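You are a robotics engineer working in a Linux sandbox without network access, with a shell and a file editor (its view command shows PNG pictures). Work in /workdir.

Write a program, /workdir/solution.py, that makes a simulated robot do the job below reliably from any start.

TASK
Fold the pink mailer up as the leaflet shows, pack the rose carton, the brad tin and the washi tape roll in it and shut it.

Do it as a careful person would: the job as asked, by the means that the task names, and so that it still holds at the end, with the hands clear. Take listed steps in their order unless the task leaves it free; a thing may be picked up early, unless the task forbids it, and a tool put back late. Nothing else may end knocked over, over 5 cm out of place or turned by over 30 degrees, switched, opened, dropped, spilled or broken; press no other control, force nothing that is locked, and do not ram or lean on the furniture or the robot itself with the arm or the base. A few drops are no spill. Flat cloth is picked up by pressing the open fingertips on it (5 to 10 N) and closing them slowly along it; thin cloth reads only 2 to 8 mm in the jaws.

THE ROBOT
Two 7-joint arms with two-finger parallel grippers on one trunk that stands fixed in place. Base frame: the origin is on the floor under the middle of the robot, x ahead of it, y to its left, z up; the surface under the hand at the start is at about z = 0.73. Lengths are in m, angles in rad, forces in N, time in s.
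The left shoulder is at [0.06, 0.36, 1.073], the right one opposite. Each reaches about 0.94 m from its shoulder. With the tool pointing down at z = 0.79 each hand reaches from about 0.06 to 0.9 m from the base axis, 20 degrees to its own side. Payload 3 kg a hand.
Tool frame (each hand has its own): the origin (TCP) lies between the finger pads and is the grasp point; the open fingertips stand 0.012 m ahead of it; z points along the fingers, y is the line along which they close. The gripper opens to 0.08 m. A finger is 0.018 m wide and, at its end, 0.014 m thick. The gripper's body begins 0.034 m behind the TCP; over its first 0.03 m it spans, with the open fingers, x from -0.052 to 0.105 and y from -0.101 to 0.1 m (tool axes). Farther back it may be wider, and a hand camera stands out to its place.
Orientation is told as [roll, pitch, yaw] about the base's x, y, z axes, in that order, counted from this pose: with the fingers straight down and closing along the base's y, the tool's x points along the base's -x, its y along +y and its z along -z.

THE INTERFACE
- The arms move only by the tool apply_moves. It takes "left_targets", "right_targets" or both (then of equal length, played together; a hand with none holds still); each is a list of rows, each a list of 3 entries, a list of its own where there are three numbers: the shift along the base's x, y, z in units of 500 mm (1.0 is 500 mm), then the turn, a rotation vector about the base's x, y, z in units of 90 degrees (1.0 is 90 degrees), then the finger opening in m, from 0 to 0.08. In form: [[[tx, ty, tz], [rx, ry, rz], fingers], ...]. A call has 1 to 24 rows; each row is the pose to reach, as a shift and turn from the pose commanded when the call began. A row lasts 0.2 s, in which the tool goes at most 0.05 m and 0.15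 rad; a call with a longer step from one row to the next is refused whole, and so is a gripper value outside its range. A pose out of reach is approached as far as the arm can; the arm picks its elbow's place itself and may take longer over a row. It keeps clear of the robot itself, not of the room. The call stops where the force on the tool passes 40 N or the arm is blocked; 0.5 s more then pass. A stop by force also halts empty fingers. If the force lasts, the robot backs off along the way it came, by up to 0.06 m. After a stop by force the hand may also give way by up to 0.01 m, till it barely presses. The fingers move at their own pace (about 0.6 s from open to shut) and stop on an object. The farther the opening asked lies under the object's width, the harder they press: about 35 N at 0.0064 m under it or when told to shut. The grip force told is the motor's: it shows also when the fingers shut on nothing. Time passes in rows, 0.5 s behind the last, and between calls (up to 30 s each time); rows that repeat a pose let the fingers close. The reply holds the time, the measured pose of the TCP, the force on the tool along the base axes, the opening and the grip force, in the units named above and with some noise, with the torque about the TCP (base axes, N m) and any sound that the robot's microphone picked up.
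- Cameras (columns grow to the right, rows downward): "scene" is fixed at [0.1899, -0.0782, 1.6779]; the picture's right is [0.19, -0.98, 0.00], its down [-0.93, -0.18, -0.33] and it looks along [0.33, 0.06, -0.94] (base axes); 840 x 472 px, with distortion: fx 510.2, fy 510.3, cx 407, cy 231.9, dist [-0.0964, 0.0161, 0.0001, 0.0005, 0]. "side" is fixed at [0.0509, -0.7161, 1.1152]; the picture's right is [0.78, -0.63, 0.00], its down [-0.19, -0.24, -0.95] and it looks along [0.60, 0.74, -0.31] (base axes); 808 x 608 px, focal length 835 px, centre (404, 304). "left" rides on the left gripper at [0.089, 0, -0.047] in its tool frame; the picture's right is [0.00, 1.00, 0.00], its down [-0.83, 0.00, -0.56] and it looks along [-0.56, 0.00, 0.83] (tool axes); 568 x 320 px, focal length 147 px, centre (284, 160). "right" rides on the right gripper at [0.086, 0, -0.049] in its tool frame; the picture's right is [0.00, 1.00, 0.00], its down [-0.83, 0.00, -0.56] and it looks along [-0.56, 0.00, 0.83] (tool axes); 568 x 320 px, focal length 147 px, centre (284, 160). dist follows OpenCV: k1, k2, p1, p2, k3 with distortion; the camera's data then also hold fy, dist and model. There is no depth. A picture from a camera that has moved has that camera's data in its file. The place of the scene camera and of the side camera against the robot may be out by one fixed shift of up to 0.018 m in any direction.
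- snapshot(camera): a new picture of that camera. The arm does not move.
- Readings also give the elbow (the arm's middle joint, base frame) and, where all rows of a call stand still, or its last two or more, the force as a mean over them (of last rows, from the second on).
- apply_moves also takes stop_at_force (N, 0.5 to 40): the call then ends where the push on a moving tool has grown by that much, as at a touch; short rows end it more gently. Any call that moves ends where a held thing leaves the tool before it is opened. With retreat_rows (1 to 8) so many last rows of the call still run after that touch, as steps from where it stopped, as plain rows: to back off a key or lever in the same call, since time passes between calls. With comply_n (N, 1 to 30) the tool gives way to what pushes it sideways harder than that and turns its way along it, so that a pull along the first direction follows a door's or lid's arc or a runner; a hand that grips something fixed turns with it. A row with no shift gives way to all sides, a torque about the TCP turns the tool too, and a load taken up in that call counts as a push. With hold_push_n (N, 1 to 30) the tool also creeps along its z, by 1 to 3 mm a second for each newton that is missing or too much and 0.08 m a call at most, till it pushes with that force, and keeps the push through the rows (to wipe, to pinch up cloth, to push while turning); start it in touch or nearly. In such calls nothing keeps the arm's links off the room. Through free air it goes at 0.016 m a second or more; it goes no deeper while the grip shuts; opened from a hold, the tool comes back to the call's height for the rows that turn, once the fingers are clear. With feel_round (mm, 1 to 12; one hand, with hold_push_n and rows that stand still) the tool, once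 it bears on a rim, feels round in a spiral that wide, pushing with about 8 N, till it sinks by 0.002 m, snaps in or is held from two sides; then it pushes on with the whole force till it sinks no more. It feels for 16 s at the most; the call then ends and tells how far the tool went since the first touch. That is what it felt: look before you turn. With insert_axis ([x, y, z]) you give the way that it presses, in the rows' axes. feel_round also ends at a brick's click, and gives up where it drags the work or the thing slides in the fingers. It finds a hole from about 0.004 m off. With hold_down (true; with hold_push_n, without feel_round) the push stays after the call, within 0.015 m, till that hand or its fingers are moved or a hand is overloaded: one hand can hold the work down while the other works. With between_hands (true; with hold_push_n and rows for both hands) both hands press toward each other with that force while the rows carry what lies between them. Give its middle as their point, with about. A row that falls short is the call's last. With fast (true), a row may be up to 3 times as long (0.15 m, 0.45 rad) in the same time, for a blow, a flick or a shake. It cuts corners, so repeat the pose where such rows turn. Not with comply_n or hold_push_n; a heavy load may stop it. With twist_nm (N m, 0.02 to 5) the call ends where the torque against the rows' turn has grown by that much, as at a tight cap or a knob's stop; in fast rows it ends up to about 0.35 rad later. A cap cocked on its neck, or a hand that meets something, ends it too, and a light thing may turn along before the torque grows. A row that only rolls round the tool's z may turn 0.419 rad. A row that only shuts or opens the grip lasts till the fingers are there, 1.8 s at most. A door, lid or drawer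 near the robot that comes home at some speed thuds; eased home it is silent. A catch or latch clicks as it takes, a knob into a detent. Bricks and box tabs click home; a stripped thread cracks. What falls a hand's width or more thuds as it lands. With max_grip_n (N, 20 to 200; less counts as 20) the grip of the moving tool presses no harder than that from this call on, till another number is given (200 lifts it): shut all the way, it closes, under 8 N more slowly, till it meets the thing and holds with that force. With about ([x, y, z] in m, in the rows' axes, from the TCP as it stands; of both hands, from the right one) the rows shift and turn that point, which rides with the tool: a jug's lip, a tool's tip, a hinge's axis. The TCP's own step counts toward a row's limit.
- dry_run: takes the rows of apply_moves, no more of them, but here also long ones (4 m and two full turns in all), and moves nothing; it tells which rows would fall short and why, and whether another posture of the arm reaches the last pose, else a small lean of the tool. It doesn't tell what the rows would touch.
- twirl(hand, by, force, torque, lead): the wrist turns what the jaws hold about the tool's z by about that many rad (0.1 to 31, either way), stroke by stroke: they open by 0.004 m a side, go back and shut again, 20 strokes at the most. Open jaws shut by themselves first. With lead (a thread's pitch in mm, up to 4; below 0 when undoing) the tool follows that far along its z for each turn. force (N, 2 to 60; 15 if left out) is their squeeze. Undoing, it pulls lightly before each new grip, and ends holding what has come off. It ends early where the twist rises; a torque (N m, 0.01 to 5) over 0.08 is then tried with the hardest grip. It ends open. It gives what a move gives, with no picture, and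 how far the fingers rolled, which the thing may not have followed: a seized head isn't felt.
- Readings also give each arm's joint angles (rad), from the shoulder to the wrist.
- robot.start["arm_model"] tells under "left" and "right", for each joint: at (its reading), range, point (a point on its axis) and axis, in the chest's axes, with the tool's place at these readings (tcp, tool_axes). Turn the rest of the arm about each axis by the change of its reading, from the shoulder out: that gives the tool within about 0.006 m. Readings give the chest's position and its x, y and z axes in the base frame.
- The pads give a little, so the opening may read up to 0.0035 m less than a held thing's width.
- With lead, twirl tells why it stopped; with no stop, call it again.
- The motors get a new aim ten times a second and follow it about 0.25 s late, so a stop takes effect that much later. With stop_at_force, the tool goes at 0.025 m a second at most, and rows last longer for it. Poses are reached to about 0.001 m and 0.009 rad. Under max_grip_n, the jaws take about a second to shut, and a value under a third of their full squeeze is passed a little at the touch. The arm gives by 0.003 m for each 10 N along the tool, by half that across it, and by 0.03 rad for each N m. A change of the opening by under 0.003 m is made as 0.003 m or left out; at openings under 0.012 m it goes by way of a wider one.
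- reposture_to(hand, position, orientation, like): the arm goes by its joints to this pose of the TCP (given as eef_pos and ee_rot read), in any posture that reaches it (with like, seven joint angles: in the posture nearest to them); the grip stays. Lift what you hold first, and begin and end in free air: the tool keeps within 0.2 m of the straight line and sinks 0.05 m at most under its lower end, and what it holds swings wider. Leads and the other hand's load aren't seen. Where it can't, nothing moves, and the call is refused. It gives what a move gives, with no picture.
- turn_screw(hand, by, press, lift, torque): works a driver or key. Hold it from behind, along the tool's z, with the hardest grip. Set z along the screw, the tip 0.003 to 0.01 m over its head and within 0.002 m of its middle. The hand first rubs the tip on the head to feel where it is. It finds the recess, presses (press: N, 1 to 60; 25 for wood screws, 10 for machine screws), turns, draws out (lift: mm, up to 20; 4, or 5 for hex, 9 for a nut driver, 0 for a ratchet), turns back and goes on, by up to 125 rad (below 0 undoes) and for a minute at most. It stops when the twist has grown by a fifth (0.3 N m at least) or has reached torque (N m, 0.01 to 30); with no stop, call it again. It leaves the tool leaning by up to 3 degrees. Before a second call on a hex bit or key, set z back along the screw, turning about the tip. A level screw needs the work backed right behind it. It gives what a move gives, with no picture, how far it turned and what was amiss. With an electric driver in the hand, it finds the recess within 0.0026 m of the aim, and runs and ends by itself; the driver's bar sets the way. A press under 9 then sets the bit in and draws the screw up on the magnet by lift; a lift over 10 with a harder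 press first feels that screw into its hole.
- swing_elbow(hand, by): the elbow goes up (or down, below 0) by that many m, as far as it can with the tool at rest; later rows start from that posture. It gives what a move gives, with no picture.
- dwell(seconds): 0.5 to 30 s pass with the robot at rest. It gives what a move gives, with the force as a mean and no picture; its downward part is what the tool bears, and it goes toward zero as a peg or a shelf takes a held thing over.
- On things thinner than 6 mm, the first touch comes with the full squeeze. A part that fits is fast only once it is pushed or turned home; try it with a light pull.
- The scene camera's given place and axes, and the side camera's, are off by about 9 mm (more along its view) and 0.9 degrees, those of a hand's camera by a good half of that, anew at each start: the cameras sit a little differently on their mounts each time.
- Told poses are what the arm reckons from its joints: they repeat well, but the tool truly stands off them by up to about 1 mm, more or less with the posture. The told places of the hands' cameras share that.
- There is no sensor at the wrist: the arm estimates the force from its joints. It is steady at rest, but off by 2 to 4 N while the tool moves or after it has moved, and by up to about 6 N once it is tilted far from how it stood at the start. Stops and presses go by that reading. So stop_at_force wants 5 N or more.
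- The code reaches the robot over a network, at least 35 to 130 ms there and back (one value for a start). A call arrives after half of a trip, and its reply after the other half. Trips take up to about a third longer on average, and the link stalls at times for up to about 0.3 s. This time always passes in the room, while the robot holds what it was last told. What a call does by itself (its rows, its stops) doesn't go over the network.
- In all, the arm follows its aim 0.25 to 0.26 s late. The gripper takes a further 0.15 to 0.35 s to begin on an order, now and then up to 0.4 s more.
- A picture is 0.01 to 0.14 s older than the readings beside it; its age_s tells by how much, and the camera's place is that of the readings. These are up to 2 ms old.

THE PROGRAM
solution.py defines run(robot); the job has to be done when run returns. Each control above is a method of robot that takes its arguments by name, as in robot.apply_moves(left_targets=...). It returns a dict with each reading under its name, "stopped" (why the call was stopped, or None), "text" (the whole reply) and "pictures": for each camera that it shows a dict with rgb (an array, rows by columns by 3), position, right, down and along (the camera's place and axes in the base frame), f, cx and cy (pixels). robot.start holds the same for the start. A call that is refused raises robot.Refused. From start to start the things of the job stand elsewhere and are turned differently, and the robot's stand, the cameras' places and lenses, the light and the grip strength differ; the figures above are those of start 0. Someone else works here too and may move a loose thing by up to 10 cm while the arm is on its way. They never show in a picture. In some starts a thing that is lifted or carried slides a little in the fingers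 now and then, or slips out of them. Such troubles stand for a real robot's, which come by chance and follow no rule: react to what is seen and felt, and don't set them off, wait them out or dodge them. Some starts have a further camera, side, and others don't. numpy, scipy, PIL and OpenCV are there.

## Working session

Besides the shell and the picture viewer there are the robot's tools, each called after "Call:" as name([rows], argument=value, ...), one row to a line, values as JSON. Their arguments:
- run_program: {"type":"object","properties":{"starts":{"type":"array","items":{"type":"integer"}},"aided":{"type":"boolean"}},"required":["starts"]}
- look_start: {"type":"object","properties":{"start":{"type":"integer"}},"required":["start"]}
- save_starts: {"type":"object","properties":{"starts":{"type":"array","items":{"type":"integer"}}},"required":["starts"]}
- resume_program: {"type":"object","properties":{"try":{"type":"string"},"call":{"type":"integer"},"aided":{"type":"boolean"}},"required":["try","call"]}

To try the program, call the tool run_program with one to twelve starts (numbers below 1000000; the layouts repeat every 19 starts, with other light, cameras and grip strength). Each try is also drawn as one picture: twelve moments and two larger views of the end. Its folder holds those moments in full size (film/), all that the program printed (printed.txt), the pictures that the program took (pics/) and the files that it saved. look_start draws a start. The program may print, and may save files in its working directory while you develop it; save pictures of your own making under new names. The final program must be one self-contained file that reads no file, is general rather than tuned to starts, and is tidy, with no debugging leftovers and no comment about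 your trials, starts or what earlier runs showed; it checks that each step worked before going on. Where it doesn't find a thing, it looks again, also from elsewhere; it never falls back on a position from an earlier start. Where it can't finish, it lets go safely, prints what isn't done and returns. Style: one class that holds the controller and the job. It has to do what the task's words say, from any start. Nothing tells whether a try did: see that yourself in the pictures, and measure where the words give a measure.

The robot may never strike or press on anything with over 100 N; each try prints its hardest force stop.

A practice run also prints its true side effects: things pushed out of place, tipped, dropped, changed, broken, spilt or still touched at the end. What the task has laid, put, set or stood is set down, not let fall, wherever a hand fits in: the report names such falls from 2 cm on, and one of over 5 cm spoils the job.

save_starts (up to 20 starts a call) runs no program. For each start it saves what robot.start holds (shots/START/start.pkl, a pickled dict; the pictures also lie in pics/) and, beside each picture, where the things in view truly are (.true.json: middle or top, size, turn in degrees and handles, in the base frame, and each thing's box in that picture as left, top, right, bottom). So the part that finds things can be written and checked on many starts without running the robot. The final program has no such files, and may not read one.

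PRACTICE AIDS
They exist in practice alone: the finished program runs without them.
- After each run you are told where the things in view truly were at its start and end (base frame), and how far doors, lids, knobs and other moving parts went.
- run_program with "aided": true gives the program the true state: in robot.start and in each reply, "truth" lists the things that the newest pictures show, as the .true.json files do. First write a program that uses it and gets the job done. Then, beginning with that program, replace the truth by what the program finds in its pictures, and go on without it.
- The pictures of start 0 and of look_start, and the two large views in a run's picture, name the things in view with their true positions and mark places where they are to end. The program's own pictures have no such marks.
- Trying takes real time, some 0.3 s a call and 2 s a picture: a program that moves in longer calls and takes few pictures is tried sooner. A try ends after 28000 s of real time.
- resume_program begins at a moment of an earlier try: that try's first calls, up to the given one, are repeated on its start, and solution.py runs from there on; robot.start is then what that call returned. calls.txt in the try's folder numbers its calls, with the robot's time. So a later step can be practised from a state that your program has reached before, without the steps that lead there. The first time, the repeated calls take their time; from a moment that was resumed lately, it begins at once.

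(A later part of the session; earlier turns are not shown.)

```bash
cd /workdir && for s in 20 37; do echo "=== $s"; grep -v "seat:\|^   #[0-9]* [a-z_]*:[0-9]* l z" runs/066_start$s/log.txt | awk '/did not click/{n++} n>=1' | sed -n '6,17p' | cut -c1-240; done; echo === 35;  grep -v "seat:\|^   #[0-9]* [a-z_]*:[0-9]* l z" runs/066_start35/log.txt | awk '/did not click/{n++} n>=1' | sed -n '7,34p' | cut -c1-260
```

```text
=== 20
  #407 t=546 square_walls 0.1s q=0.86  [501. -63. -89.]  moved [-0.3  0.   2.3] err [-0.4 -0.3 -0.1] | fro 82 bac 82 | Rtop 75-12
   peek square_walls:1046 #419 [-0.6  0.3  0.1] 0 fro 91.5 bac 91.5 lid -51.7 LFear 93.4 LBear 77.8 Lwin -2.8 Lout 7.5 Rtop 76.7 Rinn 102.4 [ 1.  1. 18.] [ 2. -2.  1.] l z61.9 o40.9 g4 r z199.5 o80.0 g0
   #420 force [16.  3.] [roll_side_in:1095 square_walls:1047]
   peek roll_side_in:1097 #426 [-0.6  0.3  0.1] 0 fro 86.2 LFear 91.6 LBear 77.1 Lout 17.4 RFear 89.4 RBear 89.4 Rout 89.6 Rtop 77.2 Rinn 101.8 [-1. -1. 16.] [ 1. -2.  1.] l z63.2 o47.5 g0 r z60.1 o58.0 g0
   peek roll_side_in:1101 #430 [-0.6  0.3  0.1] 0 fro 86.2 LFear 91.6 LBear 77.1 Lout 17.4 RFear 89.4 RBear 89.4 Rout 89.6 Rtop 77.2 Rinn 101.8 [-1. -1. 15.] [-0. -2.  1.] l z63.2 o47.5 g0 r z51.5 o58.0 g0
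   peek roll_side_in:1107 #435 [0.4 0.3 0.1] 0 fro 86.1 LFear 91.6 LBear 77.1 Lout 17.4 RFear 89.4 RBear 89.5 Rout 89.6 Rtop 79.5 Rinn 100.9 [-0. -0. 16.] [1. 2. 1.] l z63.2 o47.5 g0 r z29.5 o9.6 g1
   #437 heard: click
  #458 t=601 roll_side_in 0.2s q=0.94  [501. -63. -89.]  moved [0.4 0.3 0.1] err [-0.5  0.2  0. ] |  | LFear 87-5
== #458 t=601 roll the left wall in
  #463 t=605 hold_front 0.2s q=0.86  [501. -63. -89.]  moved [ 0.5 -0.2 -0. ] err [0.1 0.8 0.1] | fro 88 | 
  #471 t=612 carry 0.1s q=0.81  [500. -96. -90.]  moved [ 0. -1.  0.] err [-0.1  3.   0.6] |  | 
   peek roll_side_in:1100 #477 [ 0.1 -3.  -0.6] 0 fro 88.2 LFear 86.9 LBear 77.5 Lout 13.1 RFear 89.4 RBear 89.4 Rout 89.4 Rtop 89.8 Rinn 89.4 [-0. -1.  4.] [ 2. -0.  9.] l z50.5 o51.7 g0 r z44.3 o2.9 g29
=== 37
  #414 t=539 square_walls 0.1s q=0.85  [ 488. -143.  -90.]  moved [-0.8  1.7  1.3] err [-0.1 -0.6  0.5] | fro 81 bac 82 | Rtop 70-7
   peek square_walls:1046 #426 [-0.9  0.6 -0.5] 1 fro 91.7 bac 91.6 lid -51.1 LFear 91.5 LBear 77.2 Lwin -2.5 Lout 6.2 Rinn 105.5 [-1.  1. 16.] [ 0. -0.  1.] l z61.7 o40.0 g2 r z200.2 o79.8 g0
   #427 force [16.  1.] [roll_side_in:1095 square_walls:1047]
   peek roll_side_in:1097 #433 [-0.9  0.6 -0.5] 1 fro 87.1 LFear 89.9 LBear 76.2 Lout 18.7 RFear 87.5 RBear 87.3 Rout 68.4 Rtop 53.4 Rinn 63.9 [-4.  1. 16.] [-0. -1.  2.] l z63.3 o46.4 g0 r z59.6 o58.0 g1
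   peek roll_side_in:1101 #437 [-0.9  0.6 -0.5] 0 fro 87.0 LFear 89.9 LBear 76.2 Lout 18.7 RFear 88.9 RBear 89.0 Rout 85.5 Rtop 53.4 Rinn 63.8 [-4. -0. 16.] [-1.  0.  3.] l z63.3 o46.6 g0 r z51.7 o58.0 g0
   peek roll_side_in:1107 #442 [-0.9  0.6 -0.5] 0 fro 86.7 LFear 89.3 LBear 76.0 Lout 16.8 RFear 89.5 RBear 89.5 Rout 89.9 Rtop 71.2 Rinn 108.9 [-2. -1. 15.] [2. 5. 1.] l z63.3 o46.8 g0 r z29.2 o9.6 g4
   #444 heard: click
  #464 t=594 roll_side_in 0.2s q=0.90  [ 487. -143.  -90.]  moved [-0.9  0.6 -0.5] err [-0.3 -0.1  0.1] |  | LFear 88-8
== #464 t=594 roll the left wall in
  #469 t=597 hold_front 0.1s q=0.87  [ 487. -143.  -90.]  moved [ 0.3  0.1 -0.1] err [0.3 0.5 0.2] | fro 88 | 
  #477 t=605 carry 0.1s q=0.87  [ 490. -224.  -90.]  moved [0. 1. 0.] err [0.  0.8 0.4] |  | LFear 88-8
   peek roll_side_in:1100 #483 [-0.  -0.8 -0.4] 0 fro 88.3 LFear 87.5 LBear 76.2 Lout 13.8 RFear 89.4 RBear 89.4 Rout 89.4 Rtop 88.8 Rinn 90.4 [-1.  2.  3.] [-1.  1. 10.] l z51.6 o51.8 g0 r z44.3 o2.8 g31
=== 35
   peek square_walls:1046 #380 [-0.   0.9  0.1] 0 fro 92.7 bac 92.7 lid -53.5 LFear 79.4 LBear 82.4 Lwin -2.9 Rtop 53.1 Rinn 61.7 [-0. -0. 15.] [ 1.  0. -0.] l z62.1 o42.0 g6 r z200.4 o79.6 g0
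   #381 force [16.  1.] [roll_side_in:1095 square_walls:1047]
   peek roll_side_in:1097 #387 [-0.  -0.1  0.1] 0 fro 89.9 LFear 78.6 LBear 81.3 Lout 14.6 RFear 88.0 RBear 87.6 Rout 71.4 Rtop 53.1 Rinn 61.7 [-0. -1. 17.] [ 2. -1.  0.] l z63.3 o48.0 g0 r z60.8 o57.6 g1
   peek roll_side_in:1101 #391 [-0.  -0.1  0.1] 0 fro 89.9 LFear 78.6 LBear 81.3 Lout 14.6 RFear 89.3 RBear 89.3 Rout 88.0 Rtop 53.1 Rinn 61.7 [-0. -0. 16.] [ 1. -2.  2.] l z63.3 o48.0 g0 r z52.4 o57.8 g0
   #393 STOP stopped in row 5 (left hand): the force on the tool passed its limit at 40 N (the readings are from after the stop); the commanded pose is now the mea [roll_side_in:1107]
roll the right wall in: stopped in row 5 (left hand): the force on the tool passed its limit at 40 N (the readings are from after the stop); the commanded pose is now the measured one
   peek trouble #396 [-0.  -0.1  0.1] 0 fro 89.4 LFear 78.2 LBear 80.8 Lout 14.8 RFear 89.3 RBear 89.3 Rout 88.5 Rtop 72.7 Rinn 91.9 [1. 1. 2.] [-0.  0.  1.] l z64.3 o48.8 g0 r z30.6 o20.6 g1
  #406 t=543 recover 0.4s q=0.85  [493. -62. -88.]  moved [-0.  -1.1  0.1] err [-0.3  0.4  0.3] | LFear 74 LBear 80 Lwin -1 Ltop 0 Linn 0 RFear 88 RBear 83 Rwin -0 Rout 51 Rtop 54 Rinn 62 | RFear 88+9 RBear 83+13 Rout 51-6
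  #411 t=547 hold_front 0.1s q=0.79  [493. -62. -88.]  moved [ 0.3 -0.4 -0.3] err [-0.8 -0.7  0.4] | fro 73 | 
  #418 t=553 carry 0.1s q=0.73  [492. -62. -88.]  moved [-0.2  0.7 -0.4] err [-0.7 -2.3  0.8] |  | RFear 88+8 RBear 83+14
  #425 t=561 square_walls 0.1s q=0.87  [492. -62. -88.]  moved [ 0.7  2.3 -0.8] err [-0.1 -0.5  0.4] | fro 76 bac 79 | 
   peek square_walls:1046 #436 [ 1.1  0.5 -0.4] 0 fro 92.8 bac 92.7 lid -52.6 LFear 73.6 LBear 83.8 Lwin -2.7 Rtop 53.5 Rinn 62.4 [-2.  1. 15.] [ 0.  2. -1.] l z62.8 o40.8 g4 r z200.1 o79.6 g0
   #437 force [15.  3.] [roll_side_in:1095 square_walls:1047]
   peek roll_side_in:1097 #443 [ 1.1  0.5 -0.4] 0 fro 91.4 LFear 73.3 LBear 82.2 Lout 5.4 RFear 88.6 RBear 87.5 Rout 72.7 Rtop 53.5 Rinn 62.4 [ 0.  1. 15.] [ 0. -0. -0.] l z63.9 o46.0 g0 r z60.1 o57.8 g0
   peek roll_side_in:1101 #447 [ 1.1  0.5 -0.4] 0 fro 91.4 LFear 73.3 LBear 82.2 Lout 5.4 RFear 89.4 RBear 89.4 Rout 89.3 Rtop 53.5 Rinn 62.4 [ 0.  2. 15.] [ 2. -1.  0.] l z63.9 o46.0 g0 r z52.3 o57.8 g0
   #449 STOP stopped in row 9 (left hand): the force on the tool passed its limit at 40 N (the readings are from after the stop); the commanded pose is now the mea [roll_side_in:1107]
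roll the right wall in: stopped in row 9 (left hand): the force on the tool passed its limit at 40 N (the readings are from after the stop); the commanded pose is now the measured one
   peek trouble #452 [ 1.1 -0.5 -0.4] 0 fro 88.8 LFear 74.2 LBear 82.5 Lout 13.2 RFear 89.4 RBear 89.3 Rout 89.0 Rtop 74.0 Rinn 96.6 [0. 0. 1.] [ 2.  0. -0.] l z64.4 o46.8 g0 r z30.8 o16.0 g1
  #462 t=604 recover 0.4s q=0.88  [491. -63. -87.]  moved [-0.9 -0.5  0.6] err [1.1 0.5 0.4] | LFear 70 LBear 82 Lwin -1 Ltop 0 Linn 0 RFear 88 RBear 83 Rwin -0 Rout 51 Rtop 54 Rinn 62 | RFear 88+11 RBear 83+14 Rtop 54+5 Rinn 62-9
  #467 t=609 hold_front 0.1s q=0.79  [491. -63. -87.]  moved [-1.1 -0.5 -0.4] err [-0.3 -1.2  0.4] | fro 73 | Rtop 54+4 Rinn 62-9
  #475 t=616 carry 0.1s q=0.77  [495. -58. -90.]  moved [ 0.  2. -0.] err [-1.1 -2.7  0.2] |  | RFear 88+11 RBear 83+14 Rinn 62-11
  #482 t=623 square_walls 0.1s q=0.80  [495. -59. -90.]  moved [ 1.1  1.7 -0.2] err [ 0.3 -0.8 -0.2] | fro 76 bac 78 | Rtop 53+4 Rinn 62-11
   peek square_walls:1046 #492 [1.7 0.8 0.2] 0 fro 92.7 bac 92.0 lid -50.3 LFear 71.1 LBear 83.9 Rtop 53.4 [-3.  0. 16.] [1. 1. 0.] l z63.4 o40.0 g2 r z200.1 o80.0 g0
   #493 force [16.  1.] [roll_side_in:1095 square_walls:1047]
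   peek roll_side_in:1097 #499 [ 1.7 -0.2  0.2] 0 fro 92.2 LFear 70.5 LBear 82.1 Lout 2.3 RFear 88.8 RBear 87.1 Rout 71.9 Rtop 53.4 Rinn 62.4 [ 1.  2. 15.] [2. 0. 0.] l z63.9 o45.2 g0 r z60.5 o58.2 g1
   peek roll_side_in:1101 #503 [ 1.7 -0.2  0.2] 0 fro 92.0 LFear 70.5 LBear 82.2 Lout 3.0 RFear 89.3 RBear 89.1 Rout 87.0 Rtop 53.2 Rinn 62.4 [ 0.  2. 16.] [ 1. -2.  1.] l z64.0 o45.2 g0 r z52.2 o58.2 g1
   peek roll_side_in:1107 #508 [ 1.7 -0.2 -0.8] 0 fro 91.6 LFear 70.7 LBear 82.1 Lout 4.1 RFear 89.5 RBear 89.5 Rout 89.8 Rtop 70.3 Rinn 108.4 [-0.  1. 16.] [1. 4. 1.] l z64.0 o45.6 g0 r z30.5 o10.2 g3
   peek spread_walls:1057 #523 [ 1.7 -0.2 -0.8] 0 fro 91.6 bac 86.9 LFear 70.7 LBear 81.4 Lout 4.3 RFear 89.5 RBear 89.5 Rout 89.8 Rtop 70.9 Rinn 107.9 [ 2. -1.  3.] [-0.  2. 11.] l z48.4 o56.0 g0 r z23.9 o10.4 g2
```

```bash
cd /workdir && for d in runs/065_* runs/066_*; do echo "$d $(sed -n '/raise the back wall/,/fold the right ears/p' $d/log.txt | grep -v '^==' | sed 's/t=[0-9]* raise_back [0-9.]*s//; s/moved/m/' | cut -c1-120 | sed -n '2,4p' | tr '\n' ';' | sed 's/  */ /g' | cut -c1-300)"; done
```

```text
runs/065_start10  #103 swing_to:319 l z200.0 o79.9 g0 [-2 1 0] r z181.6 o0.0 g26 [-1 1 1]; #104 swing_to:308 l z146.2 o79.9 g0 [ 0 1 -1] r z181.6 o0.0 g26 [-2 0 -2]; #105 swing_to:319 l z146.1 o79.9 g0 [-1 0 -1] r z181.6 o0.0 g25 [-1 1 -1];
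runs/065_start11  #83 swing_to:319 l z200.2 o80.1 g0 [ 0 -2 -1] r z182.7 o0.0 g24 [0 0 0]; #84 swing_to:308 l z146.8 o80.1 g0 [ 3 -1 -1] r z182.8 o0.0 g24 [0 1 0]; #85 swing_to:319 l z145.7 o80.1 g0 [ 2 -2 -1] r z182.8 o0.0 g23 [0 1 0];
runs/065_start14  #106 swing_to:319 l z200.1 o80.0 g0 [-2 0 1] r z182.0 o30.6 g0 [ 0 -2 -1]; #107 swing_to:308 l z146.2 o80.0 g0 [-2 0 0] r z182.1 o0.0 g13 [ 0 -2 0]; #108 swing_to:319 l z146.2 o80.0 g0 [-2 1 0] r z182.1 o0.0 g13 [ 0 -2 0];
runs/065_start16  #139 swing_to:319 l z199.2 o80.1 g0 [1 0 1] r z181.9 o0.0 g16 [0 0 0]; #140 swing_to:308 l z146.2 o80.1 g0 [1 1 2] r z181.9 o0.0 g16 [0 1 0]; #141 swing_to:319 l z146.1 o80.1 g0 [1 0 1] r z181.9 o0.0 g15 [0 0 0];
runs/065_start17  #112 swing_to:319 l z200.0 o80.0 g0 [-1 0 1] r z182.2 o0.0 g19 [-1 0 1]; #113 swing_to:308 l z146.7 o80.0 g0 [0 2 0] r z182.2 o0.0 g19 [0 0 1]; #114 swing_to:319 l z145.6 o80.0 g0 [0 2 0] r z182.2 o0.0 g19 [0 0 0];
runs/065_start4  #85 swing_to:319 l z200.1 o79.9 g0 [ 0 -2 -1] r z181.8 o0.0 g29 [ 0 0 -2]; #86 swing_to:308 l z145.9 o79.9 g0 [ 3 -2 0] r z182.0 o0.0 g29 [-1 1 -2]; #87 swing_to:319 l z146.4 o79.9 g0 [ 2 -2 0] r z182.0 o0.0 g29 [-2 1 -2];
runs/065_start6  #99 swing_to:319 l z199.8 o79.4 g0 [1 0 1] r z182.6 o27.8 g0 [1 1 0]; #100 swing_to:308 l z146.7 o79.4 g0 [2 1 0] r z182.7 o0.0 g26 [1 1 0]; #101 swing_to:319 l z146.3 o79.4 g0 [3 2 0] r z182.7 o0.0 g26 [1 1 0];
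runs/065_start7  #100 swing_to:319 l z199.1 o79.9 g0 [1 0 0] r z182.7 o0.0 g21 [0 1 0]; #101 swing_to:308 l z145.7 o79.9 g0 [0 0 1] r z183.0 o0.0 g21 [1 0 0]; #102 swing_to:319 l z146.8 o79.9 g0 [ 0 -1 1] r z183.1 o0.0 g22 [1 0 0];
runs/065_start8  #103 swing_to:319 l z199.8 o80.1 g0 [-1 -1 0] r z181.9 o0.0 g24 [3 1 1]; #104 swing_to:308 l z146.1 o80.1 g0 [0 1 0] r z181.9 o0.0 g24 [2 2 1]; #105 swing_to:319 l z146.3 o80.1 g0 [-1 0 -1] r z181.9 o0.0 g23 [2 1 1];
runs/065_start9  #85 swing_to:319 l z199.9 o79.9 g0 [ 0 -1 0] r z182.3 o0.0 g15 [ 0 0 -2]; #86 swing_to:308 l z145.7 o79.9 g0 [0 0 0] r z182.0 o0.0 g16 [ 0 0 -2]; #87 swing_to:319 l z146.7 o79.9 g0 [0 0 0] r z182.0 o0.0 g15 [ 0 -1 -2];
runs/066_start19  #112 q=0.86 [ 485. -181. -180.] m [ 1.2 -0.6 0. ] err [-0.4 -2.2 -0. ] | | ; #126 force [ 1. 27.] [raise_back:967]; #137 q=0.91 [ 483. -185. -178.] m [-1.6 -1.8 2. ] err [-0.3 0. -0.1] | bac 81 lid -41 | ;
runs/066_start20  #134 q=0.89 [ 521. -117. -180.] m [ 2.6 -2.9 0.3] err [-1.1 -1.8 -0.4] | | ; #145 STOP stopped in row 6 (left hand): the force on the tool passed its limit at 40 N (the readings are from after t;raise the back wall: stopped in row 6 (left hand): the force on the tool passed its limit at 40 N (the r
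runs/066_start21  #171 q=0.89 [ 456. -62. -180.] m [ 1.8 -0.5 -0.2] err [-1.5 -2.4 0.1] | | ; #196 q=0.88 [ 452. -66. -178.] m [-2.5 -1.6 1.9] err [-0.3 -0.8 0. ] | bac 81 lid -40 | ;
runs/066_start23  #121 q=0.93 [ 521. -216. -179.] m [ 0.1 -2.9 0.6] err [ 0.4 -2.2 -0.6] | | ;raise the back wall: the jaws did not close on the card; peek trouble #133 [-1.4 2.2 0.6] 0 fro 76.4 lid 60.8 LFear -10.4 Lwin 10.9 RFear -10.4 [-3. 6. 19.] [ 8. -13. 19;
runs/066_start26  #135 q=0.90 [ 485. -131. -180.] m [ 0.8 -3.6 -0.2] err [ 0.3 -1.1 0.2] | | ; #160 q=0.66 [ 473. -97. -174.] m [-12.3 35.1 5.8] err [ 1.1 -1.4 0.6] | bac 26 lid 32 | fro 76-5 bac 26+36 lid;
runs/066_start27  #183 q=0.89 [ 486. -132. -180.] m [ 1.1 -2. -0.3] err [-1.2 -2.4 0.4] | | ; #194 STOP stopped in row 12 (right hand): the held thing left the tool; the commanded pose is now the measured one [r; #209 q=0.57 [ 438. -132. -165.] m [-46.8 2.4 14.6] err [-0. -2.3 -0.2] | bac 25 lid 58 | fro 73-5 bac 25
runs/066_start30  #116 q=0.89 [ 486. -140. -179.] m [ 0.8 -1.2 0.6] err [-0.6 -2.9 -0.5] | | ; #141 q=0.88 [ 482. -146. -177.] m [-3.4 -3.1 2.5] err [-0.7 -1. 0.2] | bac 81 lid -42 | ;
runs/066_start31 
runs/066_start35  #128 q=0.79 [ 485. -61. -180.] m [ 0.7 -1.9 0.2] err [-0.2 -2.9 -0.4] | | fro 76-4; #142 force [ 2. 26.] [raise_back:967]; #153 q=0.88 [ 479. -68. -177.] m [-5.8 -4.1 3.4] err [0.1 0.5 0.1] | bac 81 lid -40 | lid -40-6;
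runs/066_start37  #171 q=0.93 [ 487. -155. -178.] m [ 1.1 -0.8 -0.2] err [-0.5 -1.9 0.3] | | ; #196 q=0.93 [ 483. -160. -175.] m [-3.5 -3.1 2.7] err [-0.4 -0.3 -0.4] | bac 81 lid -40 | ;
```

```bash
cd /workdir && for d in runs/065_* runs/066_*; do echo "${d:5} $(sed -n '/== .*raise the back wall/,/== .*fold the right ears/p' $d/log.txt | grep -v '^==\| l z.* r z\|force \[' | sed 's/t=[0-9]* raise_back [0-9.]*s//; s/q=[0-9.]* *\[[^]]*\]//' | cut -c1-100 | sed -n '1,3p' | tr '\n' ';' | sed 's/  */ /g' | cut -c1-260)"; done; diff <(sed -n '/def raise_back/,/def fold_ears/p' src_v3/5_fold.py) <(sed -n '/def raise_back/,/def fold_ears/p' src/5_fold.py)
```

```text
065_start10  #108 moved [-0.9 0.5 -0. ] err [ 0.2 -2. 0. ] | | ; #136 moved [ 0.8 -1. -0. ] err [-0.4 -2.2 0.1] | | ; #147 STOP stopped in row 5 (left hand): the force on the tool passed its limit at 64 N (the readi;
065_start11  #88 moved [ 0.7 -0.1 0.2] err [-1.2 -2. -0.3] | | ; #118 moved [ 1.2 -2.5 0.3] err [-0.7 -2.8 -0.1] | | ; #129 STOP stopped in row 6 (left hand): the force on the tool passed its limit at 45 N (the readi;
065_start14  #111 moved [ 0.5 -0. 0.1] err [-0.6 -1.4 -0.3] | | ; #141 moved [ 0.6 -1.1 0.3] err [-0.2 -2. -0.1] | | ; #166 moved [-4.8 -4. 2.1] err [ 0.4 -1. 0.5] | bac 81 lid -40 | ;
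065_start16  #144 moved [ 0.8 0.4 -0.5] err [-1.7 -0.7 0.4] | | ; #172 moved [ 1.7 -1.3 -0.4] err [-1. -1.7 0.4] | | ; #197 moved [-3. -3.3 1.6] err [-0.6 -0.2 0.7] | bac 82 lid -42 | ;
065_start17  #117 moved [-0.6 -0.1 -0.4] err [ 0.3 -0.8 0.4] | | ; #143 moved [ 0.7 -1.2 -0.4] err [-0.7 -3.4 0.1] | | ; OVERRIDE;
065_start4  #90 moved [ 0.4 0.9 -0.1] err [-0.8 -2.2 0. ] | | ;raise the back wall: the finger did not meet the edge of the card; #130 t=156 recover 0.2s moved [ 0.8 7.2 -0. ] err [ 0.4 -0.6 0. ] | fro 77 bac -0 lid 0 LFear ;
065_start6  #104 moved [ 0.1 -0.8 0.2] err [-0. -0.3 -0.3] | | ; #130 moved [ 0. -0.7 0.3] err [ 0.3 -0.8 -0.5] | | ; #155 moved [-2.3 -3.2 1.5] err [-0.3 0.7 0.3] | bac 81 lid -41 | ;
065_start7  #105 moved [ 1.1 0.9 -0. ] err [-1.6 -1.5 0. ] | | ; #135 moved [ 1.6 -2.5 -0. ] err [-1.3 -1.3 0.1] | | ; #160 moved [-3.7 -5.7 2.9] err [-1.7 0. 0.3] | bac 81 lid -42 | ;
065_start8  #108 moved [-1.1 -0.7 -0. ] err [ 1. -0.6 -0. ] | | ; #136 moved [-0. -2.4 0. ] err [ 0.5 -0.6 -0.2] | | ; #147 STOP stopped in row 14 (left hand): the force on the tool passed its limit at 40 N (the read;
065_start9  #90 moved [-0.1 -0. 0.3] err [ 0.4 -0.9 -0.3] | | ; #116 moved [-0.4 -0.6 0.3] err [ 0.3 -1. -0.4] | | ; #141 moved [-4.3 -6. 3.4] err [-0.2 0.5 -0.5] | bac 82 lid -41 | ;
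066_start19  #86 moved [ 0.8 0. -0. ] err [-1.2 -0.9 -0. ] | | ; #112 moved [ 1.2 -0.6 0. ] err [-0.4 -2.2 -0. ] | | ; #137 moved [-1.6 -1.8 2. ] err [-0.3 0. -0.1] | bac 81 lid -41 | ;
066_start20  #106 moved [0.6 0.6 0.2] err [-1.6 -1.1 -0.3] | | ; #134 moved [ 2.6 -2.9 0.3] err [-1.1 -1.8 -0.4] | | ; #145 STOP stopped in row 6 (left hand): the force on the tool passed its limit at 40 N (the readi;
066_start21  #146 moved [ 0. 0.5 -0.2] err [-0.8 -1.5 0.2] | | ; #171 moved [ 1.8 -0.5 -0.2] err [-1.5 -2.4 0.1] | | ; #196 moved [-2.5 -1.6 1.9] err [-0.3 -0.8 0. ] | bac 81 lid -40 | ;
066_start23  #89 moved [0.4 0.2 0.6] err [-0.1 -1.1 -0.6] | | ; #121 moved [ 0.1 -2.9 0.6] err [ 0.4 -2.2 -0.6] | | ;raise the back wall: the jaws did not close on the card;
066_start26  #106 moved [-0.3 -0.3 -0.3] err [-0.7 -0.4 0.2] | | ; #135 moved [ 0.8 -3.6 -0.2] err [ 0.3 -1.1 0.2] | | ; #160 moved [-12.3 35.1 5.8] err [ 1.1 -1.4 0.6] | bac 26 lid 32 | fro 76-5 bac 26+36 lid 32;
066_start27  #153 moved [1.1 0.4 0.6] err [-1. -1. -0.7] | | ; #183 moved [ 1.1 -2. -0.3] err [-1.2 -2.4 0.4] | | ; #194 STOP stopped in row 12 (right hand): the held thing left the tool; the commanded pose is now;
066_start30  #88 moved [0. 0.1 0.5] err [ 0.2 -1.3 -0.6] | | ; #116 moved [ 0.8 -1.2 0.6] err [-0.6 -2.9 -0.5] | | ; #141 moved [-3.4 -3.1 2.5] err [-0.7 -1. 0.2] | bac 81 lid -42 | ;
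066_start31 
066_start35  #102 moved [ 0.3 -0.7 0.1] err [-0.7 -0.6 -0.2] | | ; #128 moved [ 0.7 -1.9 0.2] err [-0.2 -2.9 -0.4] | | fro 76-4; #153 moved [-5.8 -4.1 3.4] err [0.1 0.5 0.1] | bac 81 lid -40 | lid -40-6;
066_start37  #142 moved [ 0.7 0.7 -0.2] err [-1. -1.2 0.2] | | ; #171 moved [ 1.1 -0.8 -0.2] err [-0.5 -1.9 0.3] | | ; #196 moved [-3.5 -3.1 2.7] err [-0.4 -0.3 -0.4] | bac 81 lid -40 | ;
14c14
<         def by_wing(back, lid, opening=0):
---
>         def by_wing(back, lid, opening=0, taut=0):
16c16,20
<             return axes @ vec(-93, 170, CARD / 2) + shift, axes @ rz(35) @ rx(90) @ rz(180), opening
---
>             return axes @ vec(-93, 170 + taut, CARD / 2) + shift, axes @ rz(35) @ rx(90) @ rz(180), opening
> 
>         def hauling(angle):
>             trailing = interp(angle, (back, max(back + 1, 70), 90, 145), (lid + 3, min(lid, 10), -10, -100))
>             return by_wing(angle, trailing, 0, interp(angle, (45, 65, 100, 125), (0, 3.5, 3.5, 0)))
44,45c48,49
<         self.go('right', [by_wing(a, interp(a, (back, max(back + 1, 70), 90, 145), (lid + 3, min(lid, 10), -10, -100)))
<                           for a in sweep(back, 145, 3) + [145] * 2] + [by_wing(145, lid) for lid in sweep(-100, -70, 6)])
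---
>         self.go('right', [hauling(a) for a in sweep(back, 145, 3) + [145] * 2]
>                 + [by_wing(145, a) for a in sweep(-100, -70, 6)])
```

```bash
cd /workdir && for s in 6 8 17; do echo == $s; sed -n '/== .*raise the back wall/,/== .*fold the right ears/p' runs/065_start$s/log.txt | grep " l z.* r z" | tail -n 22 | head -18 | cut -c1-100; done
```

```text
== 6
   #131 raise_back:922 l z17.0 o79.2 g0 [ 1  4 17] r z37.5 o20.4 g0 [1 2 0]
   #132 raise_back:923 l z17.0 o79.2 g0 [ 2  4 17] r z15.2 o20.4 g0 [ 2 -2  2]
   #133 raise_back:924 l z17.0 o79.2 g0 [ 2  4 17] r z138.2 o20.4 g1 [ 0 -2  1]
   #134 raise_back:924 l z17.0 o79.2 g0 [ 2  3 17] r z170.5 o20.4 g0 [ 1 -3  2]
   #135 raise_back:925 l z17.0 o79.2 g0 [ 2  4 17] r z197.4 o20.4 g0 [2 0 1]
   #136 swing_to:308 l z17.0 o79.2 g0 [ 2  4 17] r z165.2 o20.4 g0 [ 2 -2  2]
   #137 swing_to:319 l z17.0 o79.2 g0 [ 2  3 17] r z165.8 o79.9 g0 [ 2 -2  2]
   #138 raise_back:929 l z17.0 o79.2 g0 [ 2  3 16] r z81.0 o79.9 g0 [ 1 -2  2]
   #139 pinch:756 l z17.0 o79.2 g0 [ 2  3 17] r z80.8 o2.9 g34 [ 1 -1  3]
   #140 raise_back:931 l z17.0 o79.2 g0 [ 2  3 17] r z118.8 o2.9 g34 [ 0 -7  7]
   #141 raise_back:931 l z17.0 o79.2 g0 [ 3  1 16] r z98.8 o2.9 g34 [-1 -3  8]
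   #142 let_up:752 l z22.1 o79.4 g0 [3 1 1] r z98.6 o2.9 g34 [ 1 -1  7]
   #143 raise_back:934 l z119.1 o79.4 g0 [2 0 0] r z98.8 o2.9 g34 [ 1 -2  8]
   #144 raise_back:935 l z119.2 o79.4 g0 [ 2 -1  1] r z93.6 o2.9 g34 [ 1 -4 26]
   #145 raise_back:936 l z119.1 o79.4 g0 [ 2  0 -1] r z99.4 o2.9 g34 [ 2 -2  2]
   #146 raise_back:937 l z119.1 o79.4 g0 [2 1 0] r z150.0 o50.2 g0 [ 2 -2  2]
   #147 raise_back:939 l z119.1 o79.4 g0 [ 2  1 -1] r z199.0 o50.2 g0 [ 3 -3  1]
   #148 stand_back:720 l z159.0 o79.4 g0 [2 0 0] r z199.5 o50.2 g0 [ 2 -3  1]
== 8
   #169 creep:254 l z17.7 o80.1 g0 [ 0  0 12] r z182.1 o0.0 g20 [2 0 2]
   #170 creep:254 l z17.7 o80.1 g0 [-1  1 14] r z182.2 o0.0 g21 [2 0 2]
   #171 creep:254 l z17.6 o80.1 g0 [-1  2 17] r z182.2 o0.0 g21 [2 0 2]
   #172 creep:254 l z17.6 o80.1 g0 [-1  2 19] r z182.2 o0.0 g21 [2 0 2]
   #173 swing_to:308 l z17.6 o80.1 g0 [-1  2 19] r z164.9 o0.0 g21 [-1  0  0]
   #174 swing_to:319 l z17.6 o80.1 g0 [-1  2 19] r z164.0 o80.1 g0 [1 0 1]
   #175 raise_back:929 l z17.6 o80.1 g0 [-1  2 19] r z75.8 o80.1 g0 [1 2 1]
   #176 pinch:756 l z17.6 o80.1 g0 [-1  2 19] r z76.6 o2.9 g30 [1 1 0]
   #177 raise_back:931 l z17.6 o80.1 g0 [ 1  2 19] r z115.9 o2.9 g30 [ 3 -5 -1]
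   #178 raise_back:931 l z17.6 o80.1 g0 [ 1  2 19] r z106.2 o2.9 g30 [-1 -2  7]
   #179 raise_back:931 l z17.6 o80.1 g0 [ 2  0 18] r z98.2 o2.9 g31 [-4 -3 10]
   #180 let_up:752 l z21.9 o80.1 g0 [ 0 -1  0] r z97.7 o2.9 g30 [-2 -2  8]
   #181 raise_back:934 l z118.8 o80.1 g0 [ 1 -1 -2] r z97.6 o2.9 g30 [ 0 -2  6]
   #182 raise_back:935 l z118.8 o80.1 g0 [ 1 -2 -1] r z93.0 o2.9 g30 [ 1 -4 25]
   #183 raise_back:936 l z118.7 o80.1 g0 [0 0 0] r z98.2 o2.9 g30 [1 1 0]
   #184 raise_back:937 l z118.7 o80.1 g0 [0 0 0] r z148.4 o50.2 g0 [0 0 0]
   #185 raise_back:939 l z118.6 o80.1 g0 [ 1 -1 -1] r z198.2 o50.2 g0 [0 0 0]
   #186 stand_back:720 l z157.7 o80.1 g0 [ 0 -1  0] r z197.9 o50.2 g0 [2 1 1]
== 17
   #144 raise_back:922 l z17.0 o80.0 g0 [-2  5 18] r z36.7 o19.8 g0 [0 0 1]
   #145 raise_back:923 l z17.0 o80.0 g0 [-1  6 18] r z14.1 o19.6 g0 [ 1 -3  1]
   #146 raise_back:924 l z17.0 o80.0 g0 [-2  5 18] r z137.6 o19.9 g0 [-2 -1  0]
   #147 raise_back:924 l z17.0 o80.0 g0 [-1  5 18] r z169.7 o19.9 g1 [-1 -3  0]
   #148 raise_back:925 l z17.0 o80.0 g0 [-1  6 18] r z195.9 o19.8 g0 [0 0 1]
   #149 swing_to:308 l z17.0 o80.0 g0 [ 0  4 17] r z165.5 o19.8 g0 [0 0 1]
   #150 swing_to:319 l z17.0 o80.0 g0 [ 0  4 18] r z165.9 o79.6 g0 [2 0 0]
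   #151 raise_back:929 l z17.0 o80.0 g0 [ 0  4 17] r z80.5 o79.6 g0 [1 0 0]
   #152 pinch:756 l z17.0 o80.0 g0 [ 0  4 18] r z80.8 o2.9 g24 [1 0 2]
   #153 raise_back:931 l z16.9 o80.0 g0 [ 1  5 17] r z118.9 o3.0 g24 [-2 -4  8]
   #154 raise_back:931 l z16.9 o80.0 g0 [ 1  4 17] r z98.5 o2.9 g24 [-3 -3  9]
   #155 let_up:752 l z22.0 o80.0 g0 [0 2 1] r z98.4 o2.9 g24 [-1  0  8]
   #156 raise_back:934 l z119.7 o80.0 g0 [0 2 0] r z98.6 o2.9 g24 [ 0 -1  8]
   #157 raise_back:935 l z119.7 o80.0 g0 [0 2 0] r z93.3 o3.1 g24 [ 1 -3 24]
   #158 raise_back:936 l z119.4 o80.0 g0 [0 2 0] r z99.5 o2.9 g24 [0 0 0]
   #159 raise_back:937 l z119.4 o80.0 g0 [ 0  2 -1] r z149.6 o49.7 g0 [1 1 0]
   #160 raise_back:939 l z119.4 o80.0 g0 [0 2 0] r z199.5 o49.7 g0 [0 1 1]
   #161 stand_back:720 l z157.8 o80.0 g0 [0 2 0] r z199.1 o49.7 g0 [0 0 0]
```

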